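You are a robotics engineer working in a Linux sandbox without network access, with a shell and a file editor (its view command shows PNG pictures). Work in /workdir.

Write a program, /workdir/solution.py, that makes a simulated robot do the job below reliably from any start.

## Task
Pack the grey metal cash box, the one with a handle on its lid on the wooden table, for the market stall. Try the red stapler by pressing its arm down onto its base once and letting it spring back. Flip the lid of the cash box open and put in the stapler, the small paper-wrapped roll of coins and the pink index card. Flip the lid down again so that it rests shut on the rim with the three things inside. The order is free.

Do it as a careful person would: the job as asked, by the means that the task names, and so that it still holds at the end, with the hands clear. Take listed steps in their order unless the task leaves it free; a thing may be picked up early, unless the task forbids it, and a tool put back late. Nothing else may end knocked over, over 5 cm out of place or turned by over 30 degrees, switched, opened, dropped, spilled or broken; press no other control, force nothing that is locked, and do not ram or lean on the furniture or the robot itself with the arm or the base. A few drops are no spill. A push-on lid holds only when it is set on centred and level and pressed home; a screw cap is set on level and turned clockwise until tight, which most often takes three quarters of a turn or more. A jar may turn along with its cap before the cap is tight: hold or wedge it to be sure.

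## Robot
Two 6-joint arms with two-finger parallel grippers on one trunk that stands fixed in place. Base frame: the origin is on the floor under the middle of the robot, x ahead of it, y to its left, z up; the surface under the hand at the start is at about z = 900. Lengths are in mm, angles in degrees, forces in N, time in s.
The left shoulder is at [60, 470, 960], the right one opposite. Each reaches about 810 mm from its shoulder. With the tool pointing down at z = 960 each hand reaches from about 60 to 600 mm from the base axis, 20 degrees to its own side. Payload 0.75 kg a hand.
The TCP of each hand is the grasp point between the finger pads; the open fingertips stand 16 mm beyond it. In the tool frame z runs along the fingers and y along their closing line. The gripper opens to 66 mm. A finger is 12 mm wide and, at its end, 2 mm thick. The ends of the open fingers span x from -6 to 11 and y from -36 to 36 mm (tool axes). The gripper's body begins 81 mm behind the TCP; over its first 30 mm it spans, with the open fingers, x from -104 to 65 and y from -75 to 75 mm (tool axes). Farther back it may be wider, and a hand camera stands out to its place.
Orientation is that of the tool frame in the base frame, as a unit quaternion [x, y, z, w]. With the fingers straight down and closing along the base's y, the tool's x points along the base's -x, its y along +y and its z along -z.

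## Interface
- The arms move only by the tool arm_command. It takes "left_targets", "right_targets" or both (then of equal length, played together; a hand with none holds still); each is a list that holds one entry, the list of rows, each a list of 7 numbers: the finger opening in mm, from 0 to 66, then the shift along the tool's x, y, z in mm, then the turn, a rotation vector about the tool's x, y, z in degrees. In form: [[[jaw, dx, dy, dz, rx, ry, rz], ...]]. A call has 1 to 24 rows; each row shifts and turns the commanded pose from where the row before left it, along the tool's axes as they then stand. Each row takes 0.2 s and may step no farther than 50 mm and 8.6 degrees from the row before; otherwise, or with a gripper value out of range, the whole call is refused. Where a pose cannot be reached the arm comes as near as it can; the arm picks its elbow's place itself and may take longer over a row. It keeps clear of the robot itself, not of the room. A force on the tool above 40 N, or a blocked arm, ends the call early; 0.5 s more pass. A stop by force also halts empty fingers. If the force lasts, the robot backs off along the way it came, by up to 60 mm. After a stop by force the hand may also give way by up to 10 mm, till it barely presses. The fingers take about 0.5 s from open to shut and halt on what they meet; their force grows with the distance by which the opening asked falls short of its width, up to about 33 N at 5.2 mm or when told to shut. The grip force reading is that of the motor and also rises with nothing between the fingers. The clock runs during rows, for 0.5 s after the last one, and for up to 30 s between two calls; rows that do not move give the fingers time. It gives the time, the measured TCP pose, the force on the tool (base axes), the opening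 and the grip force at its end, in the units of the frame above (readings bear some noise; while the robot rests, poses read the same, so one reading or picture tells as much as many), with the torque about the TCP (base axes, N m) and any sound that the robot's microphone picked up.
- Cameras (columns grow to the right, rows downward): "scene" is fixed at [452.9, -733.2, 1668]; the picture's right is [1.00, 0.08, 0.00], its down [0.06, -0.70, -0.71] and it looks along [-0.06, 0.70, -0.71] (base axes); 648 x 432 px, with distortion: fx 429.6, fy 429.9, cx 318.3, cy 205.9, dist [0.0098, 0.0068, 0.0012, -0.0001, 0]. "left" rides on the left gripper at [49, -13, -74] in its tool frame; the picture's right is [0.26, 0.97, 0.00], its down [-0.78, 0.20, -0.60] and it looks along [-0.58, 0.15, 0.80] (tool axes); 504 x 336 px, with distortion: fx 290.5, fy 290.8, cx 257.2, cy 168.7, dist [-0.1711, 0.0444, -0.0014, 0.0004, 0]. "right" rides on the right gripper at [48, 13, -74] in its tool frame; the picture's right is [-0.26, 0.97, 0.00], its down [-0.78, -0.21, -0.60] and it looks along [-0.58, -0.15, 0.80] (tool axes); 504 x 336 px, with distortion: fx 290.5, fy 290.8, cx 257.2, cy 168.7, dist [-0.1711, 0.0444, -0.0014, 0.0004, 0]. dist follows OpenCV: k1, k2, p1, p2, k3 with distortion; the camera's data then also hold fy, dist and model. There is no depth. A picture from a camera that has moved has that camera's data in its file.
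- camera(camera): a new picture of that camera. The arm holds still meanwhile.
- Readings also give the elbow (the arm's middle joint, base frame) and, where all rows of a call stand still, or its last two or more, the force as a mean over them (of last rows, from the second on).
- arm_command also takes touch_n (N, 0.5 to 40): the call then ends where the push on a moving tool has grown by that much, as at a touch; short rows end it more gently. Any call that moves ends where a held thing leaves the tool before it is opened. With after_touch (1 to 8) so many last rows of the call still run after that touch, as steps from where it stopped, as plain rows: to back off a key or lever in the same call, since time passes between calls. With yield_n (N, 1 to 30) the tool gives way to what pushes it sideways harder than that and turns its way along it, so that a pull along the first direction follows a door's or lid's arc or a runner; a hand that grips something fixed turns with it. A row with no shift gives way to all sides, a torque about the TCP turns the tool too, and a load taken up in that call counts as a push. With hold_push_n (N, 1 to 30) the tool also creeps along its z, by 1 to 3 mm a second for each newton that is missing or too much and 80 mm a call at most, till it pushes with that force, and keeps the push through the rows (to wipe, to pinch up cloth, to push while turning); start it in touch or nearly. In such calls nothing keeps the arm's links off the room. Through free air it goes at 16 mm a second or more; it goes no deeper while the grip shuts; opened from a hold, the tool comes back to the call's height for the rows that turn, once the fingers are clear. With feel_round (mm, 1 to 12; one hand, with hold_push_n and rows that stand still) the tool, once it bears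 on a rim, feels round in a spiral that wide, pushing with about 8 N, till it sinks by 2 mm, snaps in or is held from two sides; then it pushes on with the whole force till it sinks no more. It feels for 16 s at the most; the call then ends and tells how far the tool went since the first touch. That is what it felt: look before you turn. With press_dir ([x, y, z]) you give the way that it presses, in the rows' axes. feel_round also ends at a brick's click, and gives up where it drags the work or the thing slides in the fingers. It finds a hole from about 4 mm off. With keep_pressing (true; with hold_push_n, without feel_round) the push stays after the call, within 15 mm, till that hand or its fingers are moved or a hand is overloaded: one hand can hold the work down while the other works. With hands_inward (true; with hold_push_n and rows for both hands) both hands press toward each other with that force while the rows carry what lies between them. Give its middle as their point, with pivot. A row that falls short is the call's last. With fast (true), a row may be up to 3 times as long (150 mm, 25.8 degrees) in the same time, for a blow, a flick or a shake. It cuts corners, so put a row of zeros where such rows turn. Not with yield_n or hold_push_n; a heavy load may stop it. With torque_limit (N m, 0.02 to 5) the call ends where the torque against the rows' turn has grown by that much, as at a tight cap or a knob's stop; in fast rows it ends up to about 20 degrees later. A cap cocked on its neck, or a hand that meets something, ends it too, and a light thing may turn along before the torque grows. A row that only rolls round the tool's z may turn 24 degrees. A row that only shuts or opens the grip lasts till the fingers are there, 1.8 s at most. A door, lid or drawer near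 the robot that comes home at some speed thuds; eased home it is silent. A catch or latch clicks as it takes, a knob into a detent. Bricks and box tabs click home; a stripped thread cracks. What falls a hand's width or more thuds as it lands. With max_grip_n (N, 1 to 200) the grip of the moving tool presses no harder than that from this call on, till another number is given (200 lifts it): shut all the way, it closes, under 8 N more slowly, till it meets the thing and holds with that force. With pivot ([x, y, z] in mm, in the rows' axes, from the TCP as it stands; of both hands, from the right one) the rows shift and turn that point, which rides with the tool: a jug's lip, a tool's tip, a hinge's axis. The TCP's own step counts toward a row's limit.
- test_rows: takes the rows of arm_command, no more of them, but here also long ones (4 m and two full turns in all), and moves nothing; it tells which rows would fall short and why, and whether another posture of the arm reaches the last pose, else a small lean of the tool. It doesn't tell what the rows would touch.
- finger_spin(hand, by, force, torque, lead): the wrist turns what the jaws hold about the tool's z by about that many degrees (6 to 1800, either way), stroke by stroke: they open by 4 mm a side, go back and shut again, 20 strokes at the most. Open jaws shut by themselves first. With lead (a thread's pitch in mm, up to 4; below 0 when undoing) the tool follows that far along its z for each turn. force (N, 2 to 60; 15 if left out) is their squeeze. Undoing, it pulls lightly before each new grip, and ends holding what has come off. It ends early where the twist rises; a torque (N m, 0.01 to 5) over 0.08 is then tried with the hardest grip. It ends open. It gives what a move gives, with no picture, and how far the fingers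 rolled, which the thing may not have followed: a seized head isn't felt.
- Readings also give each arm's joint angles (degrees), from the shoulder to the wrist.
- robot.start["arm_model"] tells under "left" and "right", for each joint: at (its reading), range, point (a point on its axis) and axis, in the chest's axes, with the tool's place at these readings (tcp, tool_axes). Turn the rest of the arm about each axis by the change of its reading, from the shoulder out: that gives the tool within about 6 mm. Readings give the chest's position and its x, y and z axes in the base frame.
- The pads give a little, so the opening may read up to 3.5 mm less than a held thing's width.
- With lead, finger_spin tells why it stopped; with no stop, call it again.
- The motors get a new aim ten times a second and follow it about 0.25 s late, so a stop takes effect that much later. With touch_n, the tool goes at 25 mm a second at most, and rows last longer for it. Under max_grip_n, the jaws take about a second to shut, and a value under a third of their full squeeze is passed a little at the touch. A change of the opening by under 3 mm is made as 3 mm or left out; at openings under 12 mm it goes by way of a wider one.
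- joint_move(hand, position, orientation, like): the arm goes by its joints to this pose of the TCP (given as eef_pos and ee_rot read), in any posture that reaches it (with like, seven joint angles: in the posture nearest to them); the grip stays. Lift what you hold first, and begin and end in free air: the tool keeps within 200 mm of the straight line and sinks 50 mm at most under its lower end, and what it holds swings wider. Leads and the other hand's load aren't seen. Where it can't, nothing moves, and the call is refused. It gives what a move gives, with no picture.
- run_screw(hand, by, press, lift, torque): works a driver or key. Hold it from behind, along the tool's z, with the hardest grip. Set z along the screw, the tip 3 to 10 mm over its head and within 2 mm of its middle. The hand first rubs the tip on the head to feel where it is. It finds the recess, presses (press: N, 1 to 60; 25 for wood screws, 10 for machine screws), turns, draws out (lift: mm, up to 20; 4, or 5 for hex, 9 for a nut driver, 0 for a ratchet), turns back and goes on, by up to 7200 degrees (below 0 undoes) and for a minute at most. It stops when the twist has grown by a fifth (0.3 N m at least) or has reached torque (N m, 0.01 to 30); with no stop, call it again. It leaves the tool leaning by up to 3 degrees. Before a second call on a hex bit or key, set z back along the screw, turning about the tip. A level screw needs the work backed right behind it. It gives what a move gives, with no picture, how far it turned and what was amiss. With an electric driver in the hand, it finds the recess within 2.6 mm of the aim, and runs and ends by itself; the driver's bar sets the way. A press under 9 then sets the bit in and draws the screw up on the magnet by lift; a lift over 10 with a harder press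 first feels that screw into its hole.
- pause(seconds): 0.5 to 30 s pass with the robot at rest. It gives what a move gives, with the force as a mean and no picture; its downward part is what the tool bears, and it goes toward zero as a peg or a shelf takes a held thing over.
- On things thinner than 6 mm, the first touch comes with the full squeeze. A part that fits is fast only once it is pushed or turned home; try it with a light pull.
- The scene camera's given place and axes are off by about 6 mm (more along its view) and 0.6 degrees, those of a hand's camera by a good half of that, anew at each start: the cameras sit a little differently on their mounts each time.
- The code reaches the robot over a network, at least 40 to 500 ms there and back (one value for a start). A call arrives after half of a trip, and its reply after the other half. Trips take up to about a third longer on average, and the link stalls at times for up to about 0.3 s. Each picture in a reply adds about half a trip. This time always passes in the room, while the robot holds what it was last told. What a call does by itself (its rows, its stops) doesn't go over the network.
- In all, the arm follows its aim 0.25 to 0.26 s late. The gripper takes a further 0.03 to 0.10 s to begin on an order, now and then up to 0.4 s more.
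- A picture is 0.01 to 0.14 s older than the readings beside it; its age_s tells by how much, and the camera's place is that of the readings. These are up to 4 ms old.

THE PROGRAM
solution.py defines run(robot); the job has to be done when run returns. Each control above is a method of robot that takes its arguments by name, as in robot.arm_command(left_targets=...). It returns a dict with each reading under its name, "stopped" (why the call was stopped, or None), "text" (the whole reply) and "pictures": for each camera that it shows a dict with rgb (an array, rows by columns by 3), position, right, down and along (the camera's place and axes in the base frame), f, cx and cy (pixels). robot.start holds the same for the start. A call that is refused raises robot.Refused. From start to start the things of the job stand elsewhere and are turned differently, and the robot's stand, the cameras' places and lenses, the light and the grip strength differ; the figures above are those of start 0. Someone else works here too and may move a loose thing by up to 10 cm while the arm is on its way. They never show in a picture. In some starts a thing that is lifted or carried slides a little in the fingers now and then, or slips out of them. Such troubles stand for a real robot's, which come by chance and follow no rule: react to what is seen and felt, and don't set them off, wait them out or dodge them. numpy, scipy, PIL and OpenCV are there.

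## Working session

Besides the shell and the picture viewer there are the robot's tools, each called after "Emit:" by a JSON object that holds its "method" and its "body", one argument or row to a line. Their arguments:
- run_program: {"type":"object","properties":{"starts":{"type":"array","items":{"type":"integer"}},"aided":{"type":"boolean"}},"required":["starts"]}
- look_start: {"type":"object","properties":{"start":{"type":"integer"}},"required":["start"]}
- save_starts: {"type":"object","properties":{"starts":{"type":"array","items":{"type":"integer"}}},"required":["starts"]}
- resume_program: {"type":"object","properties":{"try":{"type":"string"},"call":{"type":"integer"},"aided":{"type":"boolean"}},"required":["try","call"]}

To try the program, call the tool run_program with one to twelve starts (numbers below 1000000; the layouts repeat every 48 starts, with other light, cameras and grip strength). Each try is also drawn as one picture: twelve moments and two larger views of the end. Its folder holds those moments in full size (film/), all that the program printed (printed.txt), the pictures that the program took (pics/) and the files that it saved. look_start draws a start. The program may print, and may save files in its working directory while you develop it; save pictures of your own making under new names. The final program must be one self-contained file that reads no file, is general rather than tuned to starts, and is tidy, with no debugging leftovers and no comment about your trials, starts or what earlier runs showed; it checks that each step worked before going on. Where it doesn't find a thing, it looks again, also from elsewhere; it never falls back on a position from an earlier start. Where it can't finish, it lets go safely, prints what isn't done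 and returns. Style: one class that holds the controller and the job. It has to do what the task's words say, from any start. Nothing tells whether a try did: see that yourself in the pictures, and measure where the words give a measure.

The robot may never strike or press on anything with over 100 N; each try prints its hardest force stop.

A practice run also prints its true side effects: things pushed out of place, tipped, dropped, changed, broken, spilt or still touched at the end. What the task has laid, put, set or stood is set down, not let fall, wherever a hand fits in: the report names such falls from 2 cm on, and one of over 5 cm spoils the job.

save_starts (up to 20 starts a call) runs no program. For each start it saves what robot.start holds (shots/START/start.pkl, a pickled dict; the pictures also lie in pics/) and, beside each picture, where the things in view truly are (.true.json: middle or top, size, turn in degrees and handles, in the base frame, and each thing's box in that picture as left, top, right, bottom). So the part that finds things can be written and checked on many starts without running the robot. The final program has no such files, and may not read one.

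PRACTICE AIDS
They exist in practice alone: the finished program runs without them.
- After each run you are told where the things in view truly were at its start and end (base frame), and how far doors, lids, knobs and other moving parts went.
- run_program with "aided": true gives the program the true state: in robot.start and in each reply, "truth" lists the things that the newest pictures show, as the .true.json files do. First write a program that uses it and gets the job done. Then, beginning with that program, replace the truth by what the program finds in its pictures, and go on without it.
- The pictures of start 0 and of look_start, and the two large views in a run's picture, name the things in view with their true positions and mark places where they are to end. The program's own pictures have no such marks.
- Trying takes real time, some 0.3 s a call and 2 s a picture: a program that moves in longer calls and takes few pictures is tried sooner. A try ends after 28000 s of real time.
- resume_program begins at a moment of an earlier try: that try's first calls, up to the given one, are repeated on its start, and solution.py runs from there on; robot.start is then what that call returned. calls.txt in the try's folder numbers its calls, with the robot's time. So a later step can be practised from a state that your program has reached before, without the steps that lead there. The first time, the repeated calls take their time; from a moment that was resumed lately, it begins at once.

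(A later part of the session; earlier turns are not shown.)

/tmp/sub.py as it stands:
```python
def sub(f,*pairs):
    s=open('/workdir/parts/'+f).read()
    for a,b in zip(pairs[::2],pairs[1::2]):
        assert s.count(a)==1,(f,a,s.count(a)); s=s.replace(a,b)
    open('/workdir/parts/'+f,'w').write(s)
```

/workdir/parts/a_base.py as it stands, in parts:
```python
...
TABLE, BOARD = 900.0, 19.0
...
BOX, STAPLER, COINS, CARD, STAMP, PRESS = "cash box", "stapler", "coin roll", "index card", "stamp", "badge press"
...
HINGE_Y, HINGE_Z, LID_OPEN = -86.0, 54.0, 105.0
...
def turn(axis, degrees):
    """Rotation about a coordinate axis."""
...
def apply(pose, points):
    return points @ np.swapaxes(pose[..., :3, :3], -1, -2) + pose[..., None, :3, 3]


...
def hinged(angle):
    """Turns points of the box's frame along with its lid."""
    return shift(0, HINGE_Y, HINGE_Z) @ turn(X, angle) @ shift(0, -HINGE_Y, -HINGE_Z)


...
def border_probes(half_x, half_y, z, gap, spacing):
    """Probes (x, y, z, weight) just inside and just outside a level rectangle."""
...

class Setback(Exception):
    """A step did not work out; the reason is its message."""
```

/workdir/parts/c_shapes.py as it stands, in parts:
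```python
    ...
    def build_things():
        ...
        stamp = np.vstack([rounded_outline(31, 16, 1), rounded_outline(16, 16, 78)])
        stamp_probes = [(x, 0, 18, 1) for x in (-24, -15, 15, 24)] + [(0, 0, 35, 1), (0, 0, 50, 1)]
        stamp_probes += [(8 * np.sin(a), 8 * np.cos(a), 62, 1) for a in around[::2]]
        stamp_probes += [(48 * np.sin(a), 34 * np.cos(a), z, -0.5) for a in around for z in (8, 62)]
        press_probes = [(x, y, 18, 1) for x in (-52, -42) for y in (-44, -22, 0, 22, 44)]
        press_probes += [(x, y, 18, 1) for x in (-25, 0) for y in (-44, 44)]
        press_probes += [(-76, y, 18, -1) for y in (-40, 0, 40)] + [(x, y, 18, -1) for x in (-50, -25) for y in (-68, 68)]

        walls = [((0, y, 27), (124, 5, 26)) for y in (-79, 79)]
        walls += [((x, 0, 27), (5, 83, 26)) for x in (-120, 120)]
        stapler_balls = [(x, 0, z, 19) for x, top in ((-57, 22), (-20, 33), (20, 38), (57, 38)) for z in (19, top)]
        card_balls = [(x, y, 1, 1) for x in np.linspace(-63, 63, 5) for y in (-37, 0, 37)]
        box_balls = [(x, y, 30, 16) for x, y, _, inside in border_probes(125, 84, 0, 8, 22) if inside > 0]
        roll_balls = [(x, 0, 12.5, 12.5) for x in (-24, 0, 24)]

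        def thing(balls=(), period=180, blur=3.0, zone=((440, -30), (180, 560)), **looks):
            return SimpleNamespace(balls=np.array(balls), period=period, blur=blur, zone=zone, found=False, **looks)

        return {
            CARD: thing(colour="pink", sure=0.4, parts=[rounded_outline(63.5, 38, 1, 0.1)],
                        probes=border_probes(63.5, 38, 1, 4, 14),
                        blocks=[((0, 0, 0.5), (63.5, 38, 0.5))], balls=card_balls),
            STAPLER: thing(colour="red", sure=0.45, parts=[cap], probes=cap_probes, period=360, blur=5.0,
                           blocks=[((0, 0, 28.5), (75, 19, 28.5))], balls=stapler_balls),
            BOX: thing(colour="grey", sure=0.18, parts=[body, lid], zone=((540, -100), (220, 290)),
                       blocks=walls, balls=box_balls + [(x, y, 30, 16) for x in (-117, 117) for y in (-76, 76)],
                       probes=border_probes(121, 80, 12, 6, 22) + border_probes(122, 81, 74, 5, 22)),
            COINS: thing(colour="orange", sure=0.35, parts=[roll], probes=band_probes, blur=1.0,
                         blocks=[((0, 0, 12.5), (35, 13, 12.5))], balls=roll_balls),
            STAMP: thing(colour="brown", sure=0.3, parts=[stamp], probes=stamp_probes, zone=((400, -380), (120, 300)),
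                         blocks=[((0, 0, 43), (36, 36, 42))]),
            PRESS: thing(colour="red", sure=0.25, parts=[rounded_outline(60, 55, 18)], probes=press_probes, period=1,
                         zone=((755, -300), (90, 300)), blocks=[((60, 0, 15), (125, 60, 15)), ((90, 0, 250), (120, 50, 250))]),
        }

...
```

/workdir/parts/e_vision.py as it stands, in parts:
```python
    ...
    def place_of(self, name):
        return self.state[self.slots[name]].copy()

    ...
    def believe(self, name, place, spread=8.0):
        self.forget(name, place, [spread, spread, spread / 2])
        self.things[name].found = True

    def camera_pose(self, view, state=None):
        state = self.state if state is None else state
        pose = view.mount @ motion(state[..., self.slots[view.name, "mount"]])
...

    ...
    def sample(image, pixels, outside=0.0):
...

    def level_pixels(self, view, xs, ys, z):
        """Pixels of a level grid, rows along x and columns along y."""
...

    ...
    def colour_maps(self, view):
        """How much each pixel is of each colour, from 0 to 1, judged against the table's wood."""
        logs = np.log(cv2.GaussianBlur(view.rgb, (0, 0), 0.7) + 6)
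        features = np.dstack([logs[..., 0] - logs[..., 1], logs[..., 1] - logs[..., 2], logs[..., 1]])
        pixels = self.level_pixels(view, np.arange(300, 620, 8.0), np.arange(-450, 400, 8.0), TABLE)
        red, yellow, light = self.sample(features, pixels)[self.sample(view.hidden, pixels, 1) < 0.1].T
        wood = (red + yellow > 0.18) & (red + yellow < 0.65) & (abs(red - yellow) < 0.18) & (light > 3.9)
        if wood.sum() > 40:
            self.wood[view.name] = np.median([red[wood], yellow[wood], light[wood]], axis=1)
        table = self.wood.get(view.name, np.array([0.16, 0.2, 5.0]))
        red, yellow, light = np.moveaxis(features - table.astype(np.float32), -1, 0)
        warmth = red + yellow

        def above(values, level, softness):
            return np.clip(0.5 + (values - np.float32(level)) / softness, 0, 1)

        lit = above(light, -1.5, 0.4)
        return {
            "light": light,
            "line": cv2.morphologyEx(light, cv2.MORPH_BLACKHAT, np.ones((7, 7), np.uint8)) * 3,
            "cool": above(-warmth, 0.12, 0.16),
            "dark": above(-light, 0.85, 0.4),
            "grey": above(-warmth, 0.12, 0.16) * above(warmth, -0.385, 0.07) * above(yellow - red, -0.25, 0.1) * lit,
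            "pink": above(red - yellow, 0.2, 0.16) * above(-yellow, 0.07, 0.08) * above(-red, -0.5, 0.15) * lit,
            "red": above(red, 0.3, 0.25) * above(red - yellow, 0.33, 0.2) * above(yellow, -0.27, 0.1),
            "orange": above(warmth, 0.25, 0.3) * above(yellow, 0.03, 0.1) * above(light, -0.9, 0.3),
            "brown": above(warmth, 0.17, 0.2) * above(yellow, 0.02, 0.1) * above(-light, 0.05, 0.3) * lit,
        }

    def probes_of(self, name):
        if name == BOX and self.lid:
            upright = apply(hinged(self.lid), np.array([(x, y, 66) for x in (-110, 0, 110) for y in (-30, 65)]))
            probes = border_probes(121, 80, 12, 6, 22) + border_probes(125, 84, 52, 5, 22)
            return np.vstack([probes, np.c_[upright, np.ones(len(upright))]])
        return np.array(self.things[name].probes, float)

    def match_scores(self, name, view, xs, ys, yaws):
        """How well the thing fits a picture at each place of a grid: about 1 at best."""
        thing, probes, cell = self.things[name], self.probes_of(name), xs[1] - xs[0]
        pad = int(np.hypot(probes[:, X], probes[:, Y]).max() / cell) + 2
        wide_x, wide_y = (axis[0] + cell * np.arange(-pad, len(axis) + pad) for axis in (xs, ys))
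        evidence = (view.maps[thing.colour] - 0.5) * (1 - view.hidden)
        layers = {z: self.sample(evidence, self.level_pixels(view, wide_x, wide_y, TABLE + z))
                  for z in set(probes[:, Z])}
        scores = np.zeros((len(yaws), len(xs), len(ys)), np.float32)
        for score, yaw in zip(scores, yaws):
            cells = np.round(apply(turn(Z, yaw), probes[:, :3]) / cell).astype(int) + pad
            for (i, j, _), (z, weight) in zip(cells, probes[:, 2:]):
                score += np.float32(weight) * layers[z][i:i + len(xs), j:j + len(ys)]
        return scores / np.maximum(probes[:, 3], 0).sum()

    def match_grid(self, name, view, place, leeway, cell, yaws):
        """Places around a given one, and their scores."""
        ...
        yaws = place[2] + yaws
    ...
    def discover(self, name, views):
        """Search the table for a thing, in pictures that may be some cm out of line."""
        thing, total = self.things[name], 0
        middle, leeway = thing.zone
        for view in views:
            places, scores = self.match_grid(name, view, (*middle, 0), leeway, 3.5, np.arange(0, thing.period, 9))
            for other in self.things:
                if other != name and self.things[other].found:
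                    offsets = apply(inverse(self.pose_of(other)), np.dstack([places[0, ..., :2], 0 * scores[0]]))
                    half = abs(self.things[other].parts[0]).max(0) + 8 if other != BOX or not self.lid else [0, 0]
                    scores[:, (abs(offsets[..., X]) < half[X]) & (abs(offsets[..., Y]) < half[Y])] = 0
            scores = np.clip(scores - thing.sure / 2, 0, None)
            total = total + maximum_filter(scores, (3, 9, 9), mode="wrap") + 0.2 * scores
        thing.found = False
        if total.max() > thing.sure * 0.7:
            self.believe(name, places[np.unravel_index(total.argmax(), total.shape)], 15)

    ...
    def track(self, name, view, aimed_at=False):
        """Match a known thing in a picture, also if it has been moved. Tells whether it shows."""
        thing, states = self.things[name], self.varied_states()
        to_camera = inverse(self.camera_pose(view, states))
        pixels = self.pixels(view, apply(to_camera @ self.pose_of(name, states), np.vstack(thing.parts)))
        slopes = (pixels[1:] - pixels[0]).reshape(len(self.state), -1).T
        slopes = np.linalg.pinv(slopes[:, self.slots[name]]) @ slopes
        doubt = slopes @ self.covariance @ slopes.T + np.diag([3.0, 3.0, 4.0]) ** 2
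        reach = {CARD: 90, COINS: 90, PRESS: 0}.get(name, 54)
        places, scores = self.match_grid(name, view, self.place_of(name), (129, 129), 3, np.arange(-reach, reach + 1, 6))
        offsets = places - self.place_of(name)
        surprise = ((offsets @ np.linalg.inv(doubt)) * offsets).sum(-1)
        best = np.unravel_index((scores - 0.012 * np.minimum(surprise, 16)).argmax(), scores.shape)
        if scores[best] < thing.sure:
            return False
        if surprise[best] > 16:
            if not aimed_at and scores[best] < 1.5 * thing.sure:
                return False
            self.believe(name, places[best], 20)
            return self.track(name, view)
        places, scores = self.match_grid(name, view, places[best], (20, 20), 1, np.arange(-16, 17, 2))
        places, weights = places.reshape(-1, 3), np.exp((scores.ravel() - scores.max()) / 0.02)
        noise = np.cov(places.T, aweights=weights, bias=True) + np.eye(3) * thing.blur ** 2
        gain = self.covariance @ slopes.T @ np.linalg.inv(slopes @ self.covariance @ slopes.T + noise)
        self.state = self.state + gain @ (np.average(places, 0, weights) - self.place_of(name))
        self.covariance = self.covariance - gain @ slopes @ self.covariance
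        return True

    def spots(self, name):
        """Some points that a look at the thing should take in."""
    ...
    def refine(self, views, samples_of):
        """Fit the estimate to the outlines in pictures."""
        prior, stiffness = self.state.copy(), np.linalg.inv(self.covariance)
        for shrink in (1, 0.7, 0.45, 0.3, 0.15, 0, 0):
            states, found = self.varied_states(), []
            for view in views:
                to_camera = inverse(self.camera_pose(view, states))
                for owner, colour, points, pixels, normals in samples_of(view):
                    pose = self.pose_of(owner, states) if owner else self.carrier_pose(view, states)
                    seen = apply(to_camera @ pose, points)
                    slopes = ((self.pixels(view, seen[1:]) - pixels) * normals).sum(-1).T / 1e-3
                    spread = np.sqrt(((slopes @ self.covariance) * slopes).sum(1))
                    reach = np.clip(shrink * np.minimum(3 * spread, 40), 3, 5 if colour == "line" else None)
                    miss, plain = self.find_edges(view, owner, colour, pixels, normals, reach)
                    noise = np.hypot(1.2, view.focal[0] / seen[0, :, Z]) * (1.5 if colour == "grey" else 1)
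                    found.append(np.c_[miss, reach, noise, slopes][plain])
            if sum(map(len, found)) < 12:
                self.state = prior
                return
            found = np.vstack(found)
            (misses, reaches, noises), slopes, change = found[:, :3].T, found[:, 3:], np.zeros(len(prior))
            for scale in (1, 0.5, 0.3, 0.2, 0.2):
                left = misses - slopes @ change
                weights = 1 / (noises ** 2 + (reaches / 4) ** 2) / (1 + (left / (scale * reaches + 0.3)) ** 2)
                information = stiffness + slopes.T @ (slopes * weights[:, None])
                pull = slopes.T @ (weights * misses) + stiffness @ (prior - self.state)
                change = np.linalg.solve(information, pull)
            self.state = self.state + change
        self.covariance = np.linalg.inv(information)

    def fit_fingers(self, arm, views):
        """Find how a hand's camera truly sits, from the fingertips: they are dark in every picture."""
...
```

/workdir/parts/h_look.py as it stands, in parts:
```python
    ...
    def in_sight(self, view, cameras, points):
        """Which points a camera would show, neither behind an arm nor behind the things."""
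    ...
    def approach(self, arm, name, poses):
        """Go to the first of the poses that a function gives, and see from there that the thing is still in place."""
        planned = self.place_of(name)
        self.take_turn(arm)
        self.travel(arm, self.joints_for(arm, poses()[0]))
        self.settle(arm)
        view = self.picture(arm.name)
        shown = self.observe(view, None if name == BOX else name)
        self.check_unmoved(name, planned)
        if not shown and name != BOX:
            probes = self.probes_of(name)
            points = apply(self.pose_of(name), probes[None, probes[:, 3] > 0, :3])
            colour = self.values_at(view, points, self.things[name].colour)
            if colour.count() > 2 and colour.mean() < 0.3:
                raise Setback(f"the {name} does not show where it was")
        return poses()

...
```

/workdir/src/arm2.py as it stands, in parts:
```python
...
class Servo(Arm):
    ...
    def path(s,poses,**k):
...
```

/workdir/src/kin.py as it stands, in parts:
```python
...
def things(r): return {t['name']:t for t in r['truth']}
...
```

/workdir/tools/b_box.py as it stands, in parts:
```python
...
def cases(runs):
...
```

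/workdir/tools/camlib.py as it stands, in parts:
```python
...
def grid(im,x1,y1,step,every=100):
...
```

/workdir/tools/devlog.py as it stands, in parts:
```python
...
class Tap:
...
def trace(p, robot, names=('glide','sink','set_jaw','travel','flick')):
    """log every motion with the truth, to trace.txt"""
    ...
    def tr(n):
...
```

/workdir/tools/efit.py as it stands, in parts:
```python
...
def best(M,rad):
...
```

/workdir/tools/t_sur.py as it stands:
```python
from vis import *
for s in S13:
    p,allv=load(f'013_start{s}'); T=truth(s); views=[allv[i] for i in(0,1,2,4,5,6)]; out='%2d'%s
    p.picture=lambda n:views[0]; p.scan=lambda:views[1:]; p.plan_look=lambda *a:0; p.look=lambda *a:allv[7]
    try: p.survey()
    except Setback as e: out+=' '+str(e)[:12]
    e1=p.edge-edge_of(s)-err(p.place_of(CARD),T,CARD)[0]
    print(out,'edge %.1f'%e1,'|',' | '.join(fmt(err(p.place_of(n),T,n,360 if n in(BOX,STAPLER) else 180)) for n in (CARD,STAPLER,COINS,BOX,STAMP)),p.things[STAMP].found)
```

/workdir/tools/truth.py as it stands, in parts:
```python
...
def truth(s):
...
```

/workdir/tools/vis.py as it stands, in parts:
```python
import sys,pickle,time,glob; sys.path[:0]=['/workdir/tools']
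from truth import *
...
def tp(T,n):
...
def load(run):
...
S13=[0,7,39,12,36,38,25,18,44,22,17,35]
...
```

```bash
cd /workdir; python3 - <<'EOF'
import sys; sys.path[:0]=['/workdir/tools']
from sub import sub
sub('e_vision.py',
'''    def probes_of(self, name):
        if name == BOX and self.lid:
            upright = apply(hinged(self.lid), np.array([(x, y, 66) for x in (-110, 0, 110) for y in (-30, 65)]))
            probes = border_probes(121, 80, 12, 6, 22) + border_probes(125, 84, 52, 5, 22)
            return np.vstack([probes, np.c_[upright, np.ones(len(upright))]])
        return np.array(self.things[name].probes, float)

    def match_scores(self, name, view, xs, ys, yaws):
        """How well the thing fits a picture at each place of a grid: about 1 at best."""
        thing, probes, cell = self.things[name], self.probes_of(name), xs[1] - xs[0]
        pad = int(np.hypot(probes[:, X], probes[:, Y]).max() / cell) + 2
        wide_x, wide_y = (axis[0] + cell * np.arange(-pad, len(axis) + pad) for axis in (xs, ys))
        evidence = (view.maps[thing.colour] - 0.5) * (1 - view.hidden)
        layers = {z: self.sample(evidence, self.level_pixels(view, wide_x, wide_y, TABLE + z))
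                  for z in set(probes[:, Z])}
        scores = np.zeros((len(yaws), len(xs), len(ys)), np.float32)
        for score, yaw in zip(scores, yaws):
            cells = np.round(apply(turn(Z, yaw), probes[:, :3]) / cell).astype(int) + pad
            for (i, j, _), (z, weight) in zip(cells, probes[:, 2:]):
                score += np.float32(weight) * layers[z][i:i + len(xs), j:j + len(ys)]
        return scores / np.maximum(probes[:, 3], 0).sum()
''','''    def probe_scores(self, view, xs, ys, yaws, probes, layer):
        """Weighted sums of probes at each place of a grid. layer turns level pixels into values for each yaw."""
        probes, cell = np.array(probes, float), xs[1] - xs[0]
        pad = int(np.hypot(probes[:, X], probes[:, Y]).max() / cell) + 2
        wide_x, wide_y = (axis[0] + cell * np.arange(-pad, len(axis) + pad) for axis in (xs, ys))
        layers = {z: layer(self.level_pixels(view, wide_x, wide_y, TABLE + z)) for z in set(probes[:, Z])}
        scores = np.zeros((len(yaws), len(xs), len(ys)), np.float32)
        for number, yaw in enumerate(yaws):
            cells = np.round(apply(turn(Z, yaw), probes[:, :3]) / cell).astype(int) + pad
            for (i, j, _), (z, weight) in zip(cells, probes[:, 2:]):
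                scores[number] += np.float32(weight) * layers[z][number][i:i + len(xs), j:j + len(ys)]
        return scores / np.maximum(probes[:, 3], 0).sum()

    def match_scores(self, name, view, xs, ys, yaws):
        """How well a thing fits a picture at each place of a grid, by its colour. The box's lines count as well."""
        thing, scores = self.things[name], partial(self.probe_scores, view, xs, ys, yaws)

        def colour(pixels):
            return [self.sample((view.maps[thing.colour] - 0.5) * (1 - view.hidden), pixels)] * len(yaws)

        def lines(pixels):
            cell = xs[1] - xs[0]
            image = cv2.GaussianBlur(self.sample(view.maps["shades"], pixels), (0, 0), 1.5 / cell)
            along_x, along_y = np.gradient(image, cell, axis=(0, 1))
            squares = (along_y - 1j * along_x) ** 2
            clear = cv2.erode(1 - self.sample(view.hidden, pixels, 1), np.ones((3, 3), np.uint8))
            directions = clear * squares.sum(-1) / (abs(squares).sum(-1) + FAINT ** 2)
            return [(directions * np.exp(-2j * np.radians(yaw))).real for yaw in yaws]

        if name != BOX:
            return scores(thing.probes, colour)
        return WC * scores(thing.probes[self.lid], colour) + WL * scores(thing.lines[self.lid], lines)
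''',
'''            "light": light,
''','''            "light": light,
            "shades": np.dstack([light, 1.5 * warmth]),
''',
'''        reach = {CARD: 90, COINS: 90, PRESS: 0}.get(name, 54)
        places, scores = self.match_grid(name, view, self.place_of(name), (129, 129), 3, np.arange(-reach, reach + 1, 6))
''','''        reach = {CARD: 90, COINS: 90, PRESS: 0}.get(name, 48)
        places, scores = self.match_grid(name, view, self.place_of(name), (129, 129), 3, np.linspace(-reach, reach, 31))
''',
'''(scores - 0.012 * np.minimum(surprise, 16)).argmax()''','''(scores * (1 - PEN * np.minimum(surprise, 16))).argmax()''')
sub('h_look.py','probes = self.probes_of(name)','probes = np.array(self.things[name].probes)')
sub('c_shapes.py','''BOX: thing(colour="grey", sure=0.18,''','''BOX: thing(colour="cool", sure=0.25,''',
'''                       probes=border_probes(121, 80, 12, 6, 22) + border_probes(122, 81, 74, 5, 22)),''',
'''                       probes={0: border_probes(121, 80, 12, 6, 22) + border_probes(122, 81, 74, 5, 22),
                               LID_OPEN: border_probes(121, 80, 12, 6, 22) + border_probes(125, 84, 52, 5, 22) + upright},
                       lines={0: line_probes(125, 84, 53) + line_probes(122, 81, 75) + line_probes(48, 3, 85),
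                              LID_OPEN: line_probes(124, 83, 53) + [(x, -129, 218, 1) for x in range(-108, 109, 24)]}),''',
'''        walls = [(''','''        upright = [(side * x, y, z, weight) for side in (1, -1) for y, z in ((-102, 90), (-114, 135), (-126, 180))
                   for x, weight in ((117, 1), (135, -1))]

        walls = [(''')
sub('a_base.py','''class Setback''','''def line_probes(half_x, half_y, z):
    """Probes (x, y, z, weight) on a level rectangle: 1 where it runs along x, -1 where along y."""
    xs, ys = (np.linspace(-half, half, int(half / 6) + 2)[1:-1] for half in (half_x, half_y))
    return [probe for sign in (1, -1)
            for probe in [(x, sign * half_y, z, 1) for x in xs] + [(sign * half_x, y, z, -1) for y in ys]]


FAINT, WC, WL, PEN = 0.015, 0.4, 0.5, 0.012


class Setback''')
sub('e_vision.py','(1.5 if colour == "grey" else 1)','(1.5 if colour == "cool" else 1)')
EOF
cat > tools/b_box2.py <<'EOF'
"""score of the true place against the best false one"""
from b_box import *
import vis
def views13():
    for s in S13:
        p,views=load(f'013_start{s}'); T=truth(s)
        for n in (CARD,STAPLER,COINS,BOX): p.believe(n,tp(T,n),2)
        for a in p.arms.values(): p.fit_fingers(a,views)
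        for v in views:
            for n in (CARD,STAPLER,COINS,BOX): p.track(n,v)
        p.refine(views,p.thing_samples)
        for i,v in enumerate(views):
            share=p.in_sight(v,p.camera_pose(v),p.spots(BOX)).mean()
            if share>0.3: yield '013_%d'%s,dict(call=i,wanted=v.name),p,v,share
def table(gen):
    for run,m,p,v,share in gen:
        out=[]
        for vis.WC,vis.WL in ((1,0),(0,1)):
            places,scores=p.match_grid(BOX,v,p.place_of(BOX),(129,129),3,np.linspace(-48,48,31)); out.append(scores)
        yield run,m['call'],m['wanted'],p.lid,share,places-p.place_of(BOX),out
if __name__=='__main__':
    for run,call,wanted,lid,share,d,(c,l) in table(views13() if sys.argv[1]=='13' else cases(sys.argv[1:])):
        r=np.hypot(d[...,0],d[...,1])+abs(d[...,2])*1.5; s=''
        for sc in (c,l,.4*c+.5*l):
            i=np.unravel_index(np.where(r<25,sc,-9).argmax(),sc.shape); s+=' | %.2f %.2f %2.0f'%(sc[r<7].max(),sc[r>25].max(),r[i])
        print('%-10s %3d %-6s %3d %.2f'%(run[4:],call,str(wanted)[:6],lid,share),s)
EOF
export OMP_NUM_THREADS=1; cd tools; time (python3 b_box2.py 038_start15 038_start11 > /tmp/a.txt & python3 b_box2.py 038_start43 038_start7 > /tmp/b.txt; wait); cat /tmp/a.txt /tmp/b.txt
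```

```text
start15     16 cash b   0 0.45  | 0.32 0.25  4 | 0.55 0.43  3 | 0.40 0.30  3
start15     41 cash b   0 0.55  | 0.55 0.38  4 | 1.01 0.69  3 | 0.72 0.45  3
start15     51 cash b   0 0.64  | 0.55 0.38  3 | 1.03 0.68  0 | 0.71 0.43  0
start15     71 cash b   0 0.91  | 0.46 0.32  0 | 0.84 0.68  3 | 0.60 0.40  0
start15     74 None     0 0.27  | 0.03 0.16 23 | 0.29 0.30  9 | 0.14 0.17  9
start15     84 cash b   0 0.82  | 0.46 0.37  3 | 0.87 0.54  3 | 0.62 0.34  3
start15     86 cash b   0 0.91  | 0.44 0.30  0 | 0.91 0.69  3 | 0.61 0.41  3
start15     92 None     0 0.27  | 0.04 0.16 25 | 0.28 0.28 12 | 0.13 0.18 12
start15    103 cash b 105 0.64  | 0.59 0.40  4 | 1.18 0.89  4 | 0.83 0.55  4
start15    187 cash b 105 0.55  | 0.59 0.41  7 | 1.23 0.82  7 | 0.85 0.52  7
start15    187 index  105 0.55  | 0.57 0.41  4 | 1.24 0.85  4 | 0.85 0.54  4
start15    220 cash b 105 0.55  | 0.49 0.36  4 | 1.02 0.88  3 | 0.70 0.53  4
start15    220 coin r 105 0.64  | 0.45 0.34  4 | 1.08 0.86  3 | 0.72 0.53  3
start15    223 staple 105 0.18  | 0.04 0.12 23 | 0.07 0.25 17 | 0.05 0.13 20
start15    255 cash b 105 0.64  | 0.41 0.28  4 | 1.04 0.91  3 | 0.67 0.55  4
start15    255 staple 105 0.64  | 0.45 0.29  7 | 1.01 0.90 18 | 0.66 0.54  7
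start15    258 cash b 105 0.55  | 0.33 0.29  7 | 0.88 0.64  7 | 0.57 0.42  7
start11     17 staple   0 0.18  | 0.17 0.17 20 | 0.20 0.40 17 | 0.15 0.18 19
start11     20 staple   0 0.18  | 0.13 0.19 23 | 0.18 0.34 22 | 0.14 0.18 23
start11     33 cash b   0 0.91  | 0.38 0.27  3 | 0.86 0.63  3 | 0.58 0.37  3
start11     37 None     0 0.27  | 0.03 0.13 17 | 0.30 0.28 16 | 0.15 0.15 16
start11     47 cash b 105 0.55  | 0.54 0.32  3 | 1.31 0.89  4 | 0.87 0.52  4
start11    128 cash b 105 0.55  | 0.54 0.32  3 | 1.28 0.87  0 | 0.85 0.53  0
start11    128 index  105 0.55  | 0.54 0.33  4 | 1.28 0.90  0 | 0.84 0.54  0
start11    136 cash b 105 0.55  | 0.39 0.25  7 | 1.04 0.92  6 | 0.66 0.52  4
start11    141 cash b 105 0.73  | 0.53 0.32  6 | 1.32 0.86  6 | 0.87 0.52  6
start11    143 coin r 105 0.36  | 0.23 0.23  7 | 0.75 0.53  3 | 0.44 0.31  3
start11    145 coin r 105 0.18  | 0.22 0.20  3 | 0.62 0.51  0 | 0.37 0.31  0
start11    175 cash b 105 0.55  | 0.52 0.31  8 | 1.22 0.89  0 | 0.80 0.53  3
start11    205 cash b 105 0.64  | 0.53 0.30  4 | 1.27 0.87  3 | 0.84 0.52  4
start11    205 coin r 105 0.64  | 0.52 0.30  4 | 1.29 0.92  3 | 0.85 0.54  3
start11    208 staple 105 0.18  | 0.08 0.12 14 | 0.17 0.45 18 | 0.11 0.21 15
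start11    231 cash b 105 0.64  | 0.29 0.21  6 | 1.01 0.92  0 | 0.61 0.52  0
start11    231 staple 105 0.55  | 0.31 0.21  4 | 1.06 0.90  3 | 0.63 0.50  3
start11    234 cash b 105 0.55  | 0.40 0.27  3 | 1.02 0.82  3 | 0.67 0.50  3
start11    250 cash b   0 0.55  | 0.50 0.31  3 | 1.01 0.65  3 | 0.71 0.41  3
start43     16 cash b   0 0.18  | 0.29 0.28 12 | 0.47 0.40  4 | 0.35 0.28  0
start43     18 cash b   0 0.18  | 0.27 0.28 12 | 0.47 0.42  3 | 0.33 0.28  0
start43     21 staple   0 0.27  | 0.15 0.16 13 | 0.21 0.30 21 | 0.16 0.17 21
start43     23 staple   0 0.36  | 0.23 0.22 16 | 0.43 0.45 12 | 0.26 0.26 20
start43     39 cash b   0 0.91  | 0.50 0.33  7 | 0.80 0.58  4 | 0.59 0.38  4
start43     43 None     0 0.27  | 0.04 0.13 20 | 0.31 0.24  8 | 0.16 0.12  8
start43     55 cash b   0 0.55  | 0.35 0.37  3 | 0.68 0.49  4 | 0.48 0.34  3
start43    140 cash b   0 0.55  | 0.39 0.41  4 | 0.78 0.58  6 | 0.52 0.40  6
start43    148 None     0 0.55  | 0.24 0.23  4 | 0.37 0.35  4 | 0.28 0.25  4
start43    150 None     0 0.27  | 0.13 0.14  3 | 0.10 0.26 25 | 0.10 0.17 24
start43    154 None     0 0.36  | 0.26 0.20  9 | 0.39 0.39 15 | 0.29 0.24  0
start43    156 None     0 0.73  | 0.51 0.38  3 | 0.85 0.67 15 | 0.63 0.41  0
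start43    158 None     0 0.45  | 0.44 0.34  4 | 0.73 0.51  4 | 0.53 0.38  3
start43    162 cash b   0 0.55  | 0.49 0.40  4 | 1.01 0.63  0 | 0.69 0.38  0
start43    167 None     0 0.55  | 0.15 0.19  8 | 0.22 0.28  9 | 0.17 0.20  9
start43    170 None     0 0.45  | 0.32 0.23  6 | 0.47 0.42  3 | 0.36 0.27  3
start43    172 None     0 0.82  | 0.50 0.34  3 | 0.90 0.66 15 | 0.63 0.42  3
start43    174 None     0 0.45  | 0.31 0.31  3 | 0.60 0.51  6 | 0.42 0.27  6
start7      16 staple   0 0.55  | 0.17 0.23 14 | 0.15 0.28 18 | 0.13 0.20 24
start7      33 cash b   0 0.91  | 0.29 0.26  9 | 0.71 0.56  3 | 0.45 0.33  8
start7      35 None     0 0.18  | 0.11 0.13 24 | 0.38 0.41 20 | 0.23 0.24 20
start7      46 cash b 105 0.45  | 0.48 0.35  3 | 1.12 0.93  6 | 0.75 0.61  6
start7     121 cash b 105 0.45  | 0.45 0.32  4 | 1.16 0.84  3 | 0.75 0.53  3
start7     121 index  105 0.45  | 0.45 0.32  3 | 1.16 0.83  0 | 0.76 0.53  3
start7     152 cash b 105 0.55  | 0.41 0.26  7 | 1.25 0.89  3 | 0.78 0.50  3
start7     152 coin r 105 0.55  | 0.43 0.26  6 | 1.23 0.92  3 | 0.78 0.52  3
start7     155 staple 105 0.18  | 0.08 0.18 25 | 0.25 0.32 18 | 0.14 0.17 21
start7     177 cash b 105 0.45  | 0.46 0.31  3 | 1.20 0.75  0 | 0.77 0.49  3
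start7     177 staple 105 0.45  | 0.44 0.32  3 | 1.21 0.75  0 | 0.77 0.49  0
start7     180 cash b 105 0.64  | 0.29 0.23 15 | 1.18 0.75  3 | 0.71 0.43  3
start7     200 cash b   0 0.64  | 0.33 0.31  8 | 0.77 0.62  0 | 0.52 0.40  0
real	0m8.810s
user	0m14.947s
sys	0m1.858s
```

```bash
cd /workdir; python3 - <<'EOF'
import sys; sys.path[:0]=['/workdir/tools']
from sub import sub
sub('a_base.py','FAINT, WC, WL, PEN = 0.015, 0.4, 0.5, 0.012\n\n\n','')
sub('e_vision.py','FAINT ** 2','0.015 ** 2','WC *','0.4 *','WL *','0.5 *','PEN *','0.006 *',
'np.arange(0, thing.period, 9))','np.arange(0, thing.period, 4 if name == BOX else 9))')
sub('c_shapes.py','colour="cool", sure=0.25','colour="cool", sure=0.3')
EOF
export OMP_NUM_THREADS=1; cd tools; time (python3 b_box.py 038_start15 038_start11  038_start43 038_start7 > /tmp/a.txt & python3 t_sur.py > /tmp/b.txt; wait); cat /tmp/a.txt /tmp/b.txt
```

```text
start7 46 cash box lid 105.0 share 0.45 [7.  1.  9.4 1.  8.5 1.  8.5 1. ]
start7 200 cash box lid 0.0 share 0.64 [5.1 1.  1.4 1.  5.5 1.  5.5 1. ]
aimed 1 lid 0 n 16 bad [0 0 0 0] median [2.3 2.5 2.5 2.5]
aimed 1 lid 1 n 18 bad [1 1 1 1] median [1.8 2.8 2.2 2.1]
aimed 0 lid 0 n 19 bad [ 0 16 16 16] median [ 1.3 12.2 50.2 87.7]
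aimed 0 lid 1 n 14 bad [ 0 13  6  9] median [ 0.5 11.7  1.  71.5]
 0 the front of edge 0.2 |  -0.2   5.9  -0.0 |   2.1   5.5   0.6 |   3.9   4.2  -0.7 |   4.2   5.5   0.5 |   4.8   9.8   0.5 True
 7 edge -1.4 |  -3.1  -4.1  -0.3 |  -4.5  -1.8   0.0 |  -5.3  -3.9   0.0 |  -5.2  -2.1  -0.5 | -24.5   3.3 -51.9 True
39 edge 0.1 |  -1.5  -2.1  -0.0 |  -1.6  -2.7   0.6 |   0.3  -0.7  -0.1 |  -0.7  -1.6   0.5 |  29.1  44.2 -24.0 True
12 the front of edge -0.4 |  -8.2  -2.4   0.8 |  -6.3  -2.8   0.0 |  -1.5  -0.8   0.3 |  -3.7   2.8 -179.1 |   4.0  -1.3  12.8 True
36 edge -0.9 |   2.1  -6.5  -0.3 |   1.1  -5.3   0.1 |   1.3  -6.7  -1.4 |  -0.1  -4.8  -0.1 |   6.7  -9.7   4.9 True
38 edge 0.8 |  -4.3  -2.0   0.2 |  -3.1  -3.1   0.8 |  -1.3  -4.9  -0.9 |  -2.8   0.7   0.7 |  -6.0  -6.8  21.6 True
25 edge -1.4 |  -2.4  -3.5   0.2 |  -2.1  -3.7   0.0 |  -3.6  -5.0   1.4 |  -1.0  -4.2   0.5 | -12.0  -8.9  -6.9 True
18 the front of edge -2.4 |   4.1  -1.6  -0.7 |   4.6  -1.1  -0.6 |   0.6  -3.3   1.0 |   1.1  -2.9 -179.7 |   8.8 -10.2  10.9 True
44 the front of edge -0.2 |  -1.4   0.6   0.8 |  -0.6  -0.6  -0.6 |  -0.5  -1.4   1.0 |   0.9   0.7   0.3 |   5.6  -4.1 -26.9 True
22 the front of edge 2.0 |  -3.8  -3.9   0.1 |  -3.1  -2.9   0.6 |  -3.0  -0.2   0.3 |  -4.7  -2.1 179.8 |  -0.4   9.1  14.8 True
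17 edge -1.6 |   0.3  -3.7  -0.6 |  -0.9  -4.2  -1.2 |  -1.4  -1.2  -3.3 |  -1.0  -4.7  -0.6 |   1.4  -1.4  13.3 True
35 edge 0.1 |  -4.1   2.1   0.5 |  -4.0   2.1  -0.3 |  -2.3  -0.2  -0.1 |  -3.5   2.1  -0.0 |  -1.0   0.8  19.2 True
real	0m57.291s
user	1m39.236s
sys	0m4.481s
```

```bash
cd /workdir; cat > tools/tr.sh <<'EOF'
#!/bin/sh
# tr.sh run from to : compact trace between call numbers
awk -v a=$2 -v b=$3 '$1>=a && $1<=b' /workdir/runs/$1/trace.txt | grep -v -E "^[0-9]+ (set_jaw|travel) .*w [0-9.]+ +$" | sed -e 's/  */ /g' | cut -c1-${4:-170}
EOF
chmod +x tools/tr.sh; tools/tr.sh 038_start11 128 205; tools/tr.sh 038_start11 231 260; tools/tr.sh 038_start7 177 210; grep -h gap_dark runs/038_*/trace.txt
```

```text
128 see r cash box True cash[-7.1 5.6 -0. ] lid 105.0
128 lid_shows_shut False true lid 105.0
128 see r index card True cash[-7.2 5.5 0. ] inde[-5.8 7.3 -0.4] lid 105.0
128 >> pack coin roll t=228 cpu=26 real=646
128 >> take coin roll t=228 cpu=28 real=647
131 see r coin roll True cash[-7.2 5.5 0. ] coin[-6.6 1.2 -0.8] lid 105.0
132 travel r [ 364 -190 973] e [ 0 0 -1] F [2 2 4] el70 w 66.1 coin[410,-280,912,-97,0] 
133 see r coin roll False cash[-7.2 5.5 0. ] coin[-62.6 74.2 -2.8] lid 105.0
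133 << SETBACK take the coin roll does not show where it was
133 << SETBACK pack the coin roll does not show where it was
133 >> recover t=242 cpu=28 real=683
134 glide r [ 375 -178 1010] e [0 0 0] F [-19 -17 -8] el58 w 66.1 
134 >> inspect t=243 cpu=28 real=687
136 see r cash box True cash[-4.8 2.4 -0.4] lid 105.0
136 lid_shows_shut False true lid 105.0
136 >> pack coin roll t=248 cpu=29 real=699
136 >> take coin roll t=248 cpu=32 real=701
138 see r coin roll True cash[-4.4 2. 0.1] coin[-6.7 3.7 -0.4] lid 105.0
138 << SETBACK take the coin roll has been moved
138 << SETBACK pack the coin roll has been moved
138 >> recover t=257 cpu=32 real=722
139 glide r [ 358 -269 1042] e [ 0 -1 -1] F [ 0 0 -10] el100 w 66.1 
139 >> inspect t=259 cpu=32 real=727
141 see r cash box True cash[-6.3 3.3 0.1] lid 105.0
141 lid_shows_shut False true lid 105.0
141 >> pack coin roll t=264 cpu=33 real=744
141 >> take coin roll t=264 cpu=35 real=746
143 see r coin roll True cash[-6. 2.9 0.2] coin[-6.2 3.4 0.4] lid 105.0
145 see r coin roll True cash[-5.7 2.7 0.4] coin[-6.1 3.3 0.4] lid 105.0
147 glide r [ 395 -285 945] e [-1 1 -1] F [2 0 8] el119 w 37.1 
148 glide r [ 402 -277 923] e [0 0 1] F [ 1 -2 14] el120 w 37.1 
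149 set_jaw r [ 402 -277 923] e [0 0 1] F [-1 -2 10] el120 w 25.5 coin[409,-279,913,-97,0] 
150 glide r [ 401 -276 989] e [-1 1 -4] F [ 1 1 -14] el112 w 25.5 coin[409,-280,978,-97,1] 
150 >> put t=283 cpu=36 real=791
151 travel r [ 584 -222 992] e [-1 0 -5] F [-22 -11 -9] el63 w 25.5 coin[590,-227,977,-127,1] 
152 see r None False cash[-3.9 1.5 1.6] lid 105.0
153 glide r [ 583 -221 936] e [-1 0 -5] F [4 0 5] el71 w 25.5 coin[589,-226,923,-127,1] 
157 glide r [ 583 -220 942] e [-1 1 4] F [22 10 0] el72 w 25.5 coin[589,-226,929,-127,1] 
158 glide r [ 583 -220 941] e [-2 1 5] F [21 9 -1] el72 w 25.5 coin[589,-226,928,-127,1] 
158 sink r [ 583 -220 941] e [-2 1 5] F [21 9 -1] el72 w 25.5 
158 << SETBACK put the coin roll has met something on its way down
158 << SETBACK pack the coin roll has met something on its way down
158 >> recover t=294 cpu=36 real=829
158 >> put t=294 cpu=36 real=829
159 travel r [ 400 -277 992] e [-2 0 0] F [15 8 -1] el112 w 25.2 coin[408,-281,981,-97,5] 
160 see r None False cash[-3.8 1.5 1.6] lid 105.0
161 glide r [ 401 -278 938] e [ 0 -1 0] F [2 1 6] el118 w 25.2 coin[409,-282,927,-97,4] 
162 glide r [ 402 -277 934] e [0 0 0] F [3 1 6] el119 w 25.2 coin[410,-281,923,-97,4] 
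163 glide r [ 401 -278 931] e [ 0 -1 -1] F [2 1 6] el119 w 25.2 coin[409,-281,920,-97,4] 
164 glide r [ 402 -278 929] e [ 0 -1 0] F [2 1 6] el119 w 25.2 coin[409,-281,918,-97,4] 
165 glide r [ 402 -278 925] e [ 0 -1 0] F [2 2 6] el120 w 25.2 coin[409,-281,914,-97,4] 
166 glide r [ 402 -278 923] e [ 0 -1 0] F [4 1 8] el120 w 23.1 coin[409,-281,914,-97,15] 
167 glide r [ 403 -277 923] e [1 0 3] F [ 1 0 11] el120 w 23.1 coin[410,-280,914,-97,15] 
168 sink r [ 403 -277 922] e [2 0 6] F [ 0 0 16] el120 w 23.1 
169 set_jaw r [ 406 -277 923] e [4 0 7] F [ 4 0 14] el120 w 32.9 coin[409,-280,913,-98,10] 
170 glide r [ 391 -297 976] e [-1 -1 3] F [ 0 2 -11] el119 w 33.2 coin[406,-280,912,-97,0] 
172 glide r [ 381 -312 1014] e [ 0 -1 2] F [ 0 2 -10] el117 w 49.3 
172 >> inspect t=315 cpu=38 real=899
175 see r cash box True cash[-4.8 3. 0.2] lid 105.0
175 lid_shows_shut False true lid 105.0
175 >> pack coin roll t=322 cpu=39 real=916
175 >> take coin roll t=322 cpu=41 real=919
177 see r coin roll True cash[-4.3 3. 0.1] coin[-6.6 4.2 1.9] lid 105.0
182 see r coin roll True cash[-4.5 2.7 0.2] coin[-6.7 4. 3.2] lid 105.0
184 glide r [ 394 -258 946] e [-2 0 4] F [13 14 0] el91 w 37.1 
186 glide r [ 399 -268 920] e [0 1 1] F [ 3 5 10] el94 w 37.1 
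187 set_jaw r [ 399 -268 920] e [0 1 1] F [3 4 8] el94 w 25.9 coin[404,-280,912,-96,0] 
188 glide r [ 399 -270 990] e [ 0 -1 1] F [ -1 0 -12] el87 w 25.9 coin[405,-282,982,-96,0] 
188 >> put t=344 cpu=41 real=971
189 travel r [ 539 -119 990] e [-1 0 -4] F [-16 -12 -6] el64 w 25.9 coin[554,-120,981,8,1] 
190 see r None False cash[-5.2 3. 0.7] lid 105.0
191 glide r [ 539 -122 932] e [ 0 -2 -6] F [4 3 5] el72 w 25.9 coin[554,-122,924,8,1] 
195 glide r [ 539 -118 934] e [-1 1 -2] F [3 3 5] el72 w 25.9 coin[554,-119,925,8,0] 
196 glide r [ 538 -119 931] e [-1 0 -2] F [4 2 5] el72 w 25.9 coin[553,-119,922,8,0] 
197 glide r [ 538 -119 927] e [-1 0 -3] F [3 3 5] el72 w 25.9 coin[553,-119,919,8,0] 
198 glide r [ 539 -119 927] e [0 1 0] F [4 4 6] el73 w 25.9 coin[554,-119,919,8,0] inde[590,-151,905,86,0] 
199 glide r [ 540 -118 927] e [0 1 3] F [5 3 8] el73 w 25.9 coin[554,-118,919,8,1] inde[590,-151,905,86,1] 
200 glide r [ 541 -118 926] e [1 2 6] F [ 9 7 14] el73 w 25.9 coin[555,-118,919,8,1] inde[590,-151,906,86,1] 
200 sink r [ 541 -118 926] e [1 2 6] F [ 9 7 14] el73 w 25.9 
201 set_jaw r [ 541 -117 927] e [1 2 6] F [-6 -5 -2] el73 w 32.9 cash[559,-164,926,-88,0] coin[555,-118,918,8,3] inde[590,-151,907,86,3] 
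202 glide r [ 515 -129 978] e [-1 0 4] F [17 14 0] el76 w 32.9 
202 >> inspect t=367 cpu=42 real=1043
205 see r cash box True cash[-5.8 3.6 0.3] lid 105.0
205 lid_shows_shut False true lid 105.0
205 see r coin roll True cash[-5.7 3.8 0.3] coin[-5.2 4.3 -0.1] lid 105.0
205 >> pack stapler t=373 cpu=44 real=1056
205 >> take stapler t=373 cpu=45 real=1058
231 see r cash box True cash[-4.1 2.7 -0.2] lid 105.0
231 lid_shows_shut False true lid 105.0
231 see r stapler True cash[-4.2 2.6 -0.2] stap[-5. 3.7 -0.2] lid 105.0
231 >> shut_lid t=418 cpu=47 real=1200
234 see r cash box True cash[-4.9 3.1 0.4] lid 105.0
238 see r None False cash[-4.9 3.1 0.4] lid 105.0
240 glide r [ 658 -224 1123] e [-1 0 0] F [-18 -10 -4] el74 w 44.4 
241 glide r [ 683 -222 1116] e [0 0 0] F [-19 -10 -2] el67 w 44.4 
242 set_jaw r [ 684 -222 1118] e [0 1 2] F [-19 -9 0] el67 w 4.9 lid104.9 
243 glide r [ 582 -225 1114] e [0 2 0] F [17 13 -3] el102 w 2.8 lid69.4 
244 glide r [ 579 -227 1134] e [ 1 0 -3] F [ 0 1 -11] el93 w 65.8 lid60.9 
245 glide r [ 486 -234 1018] e [ 2 -2 -2] F [2 0 5] el119 w 65.8 lid10.5 
246 glide r [ 480 -231 995] e [ 2 0 -1] F [8 3 5] el121 w 65.5 lid2.6 
247 glide r [ 459 -234 991] e [ 2 -1 0] F [18 12 -4] el125 w 65.1 cash[550,-169,926,-91,0] stap[553,-207,922,50,0] coin[549,-121,919,6,0] inde[583,-156,905,84,0] lid0.7 
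248 glide r [ 423 -235 1006] e [-2 -1 -4] F [11 11 -5] el129 w 65.5 cash[542,-174,926,-95,0] stap[542,-212,922,46,0] coin[544,-126,919,2,0] inde[575,-163,905,80,0] lid-0.
248 >> inspect t=457 cpu=49 real=1322
248 set_jaw r [ 423 -235 1006] e [-2 -1 -4] F [11 11 -5] el129 w 65.5 click 
250 see r cash box True cash[-7.8 4.5 0.3] lid 0.0
250 lid_shows_shut True true lid -0.0
250 >> park t=462 cpu=49 real=1334
177 see r cash box True cash[-3.1 -2.9 -0.2] lid 105.0
177 lid_shows_shut False true lid 105.0
177 see r stapler True cash[-2.8 -2.7 -0.2] stap[-2. -0.6 -1.1] lid 105.0
177 >> shut_lid t=344 cpu=35 real=980
180 see r cash box True cash[-4.8 -3.4 -0.4] lid 105.0
185 see r None False cash[-5.1 -3.3 -0.3] lid 105.0
187 glide r [ 539 5 1122] e [-1 3 2] F [-14 -13 -2] el67 w 43.9 
191 glide r [ 549 24 1116] e [-1 0 0] F [-14 -12 -2] el60 w 43.9 
192 set_jaw r [ 550 25 1115] e [ 0 0 -1] F [-12 -9 1] el60 w 7.0 cash[623,-104,926,-4,0] stap[573,-108,922,41,0] coin[649,-106,919,-122,0] lid104.9 
193 glide r [ 541 -74 1110] e [-1 2 -3] F [14 9 -4] el89 w 3.9 lid70.1 
194 glide r [ 543 -79 1133] e [-1 2 -4] F [ -4 -2 -11] el76 w 66.0 cash[622,-105,926,-3,0] stap[572,-110,922,41,0] coin[648,-107,919,-121,0] inde[613,-95,905,-32,0] lid62
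195 glide r [ 541 -174 1018] e [ 1 1 -2] F [-8 1 -1] el82 w 66.0 cash[622,-106,926,-3,0] stap[572,-112,922,42,0] coin[648,-108,919,-121,0] inde[613,-96,905,-32,0] lid10.6
196 glide r [ 539 -180 993] e [ 0 3 -3] F [4 7 1] el84 w 66.0 lid2.0 
197 glide r [ 536 -200 992] e [-1 3 0] F [20 10 -8] el85 w 65.8 cash[614,-121,926,1,0] stap[565,-129,922,46,0] coin[640,-120,919,-116,0] inde[604,-111,905,-28,0] lid1.4 
198 glide r [ 535 -238 1011] e [ 0 -3 2] F [16 4 -4] el87 w 66.0 cash[609,-128,926,4,0] stap[561,-139,922,49,0] coin[635,-126,919,-113,0] inde[599,-118,905,-25,0] lid-0.0
198 >> inspect t=391 cpu=37 real=1119
198 set_jaw r [ 535 -238 1011] e [ 0 -3 2] F [16 4 -4] el87 w 66.0 click 
200 see r cash box True cash[-4. -2.6 -0. ] lid 0.0
200 lid_shows_shut True true lid -0.0
200 >> park t=395 cpu=38 real=1131
43    gap_darkness 1.2592272 true lid 15.0
79    gap_darkness 0.56166345 true lid -0.0
99    gap_darkness 0.8633721 true lid 13.8
51    gap_darkness 0.52646714 true lid -0.0
42    gap_darkness 0.7409279 true lid 11.2
```

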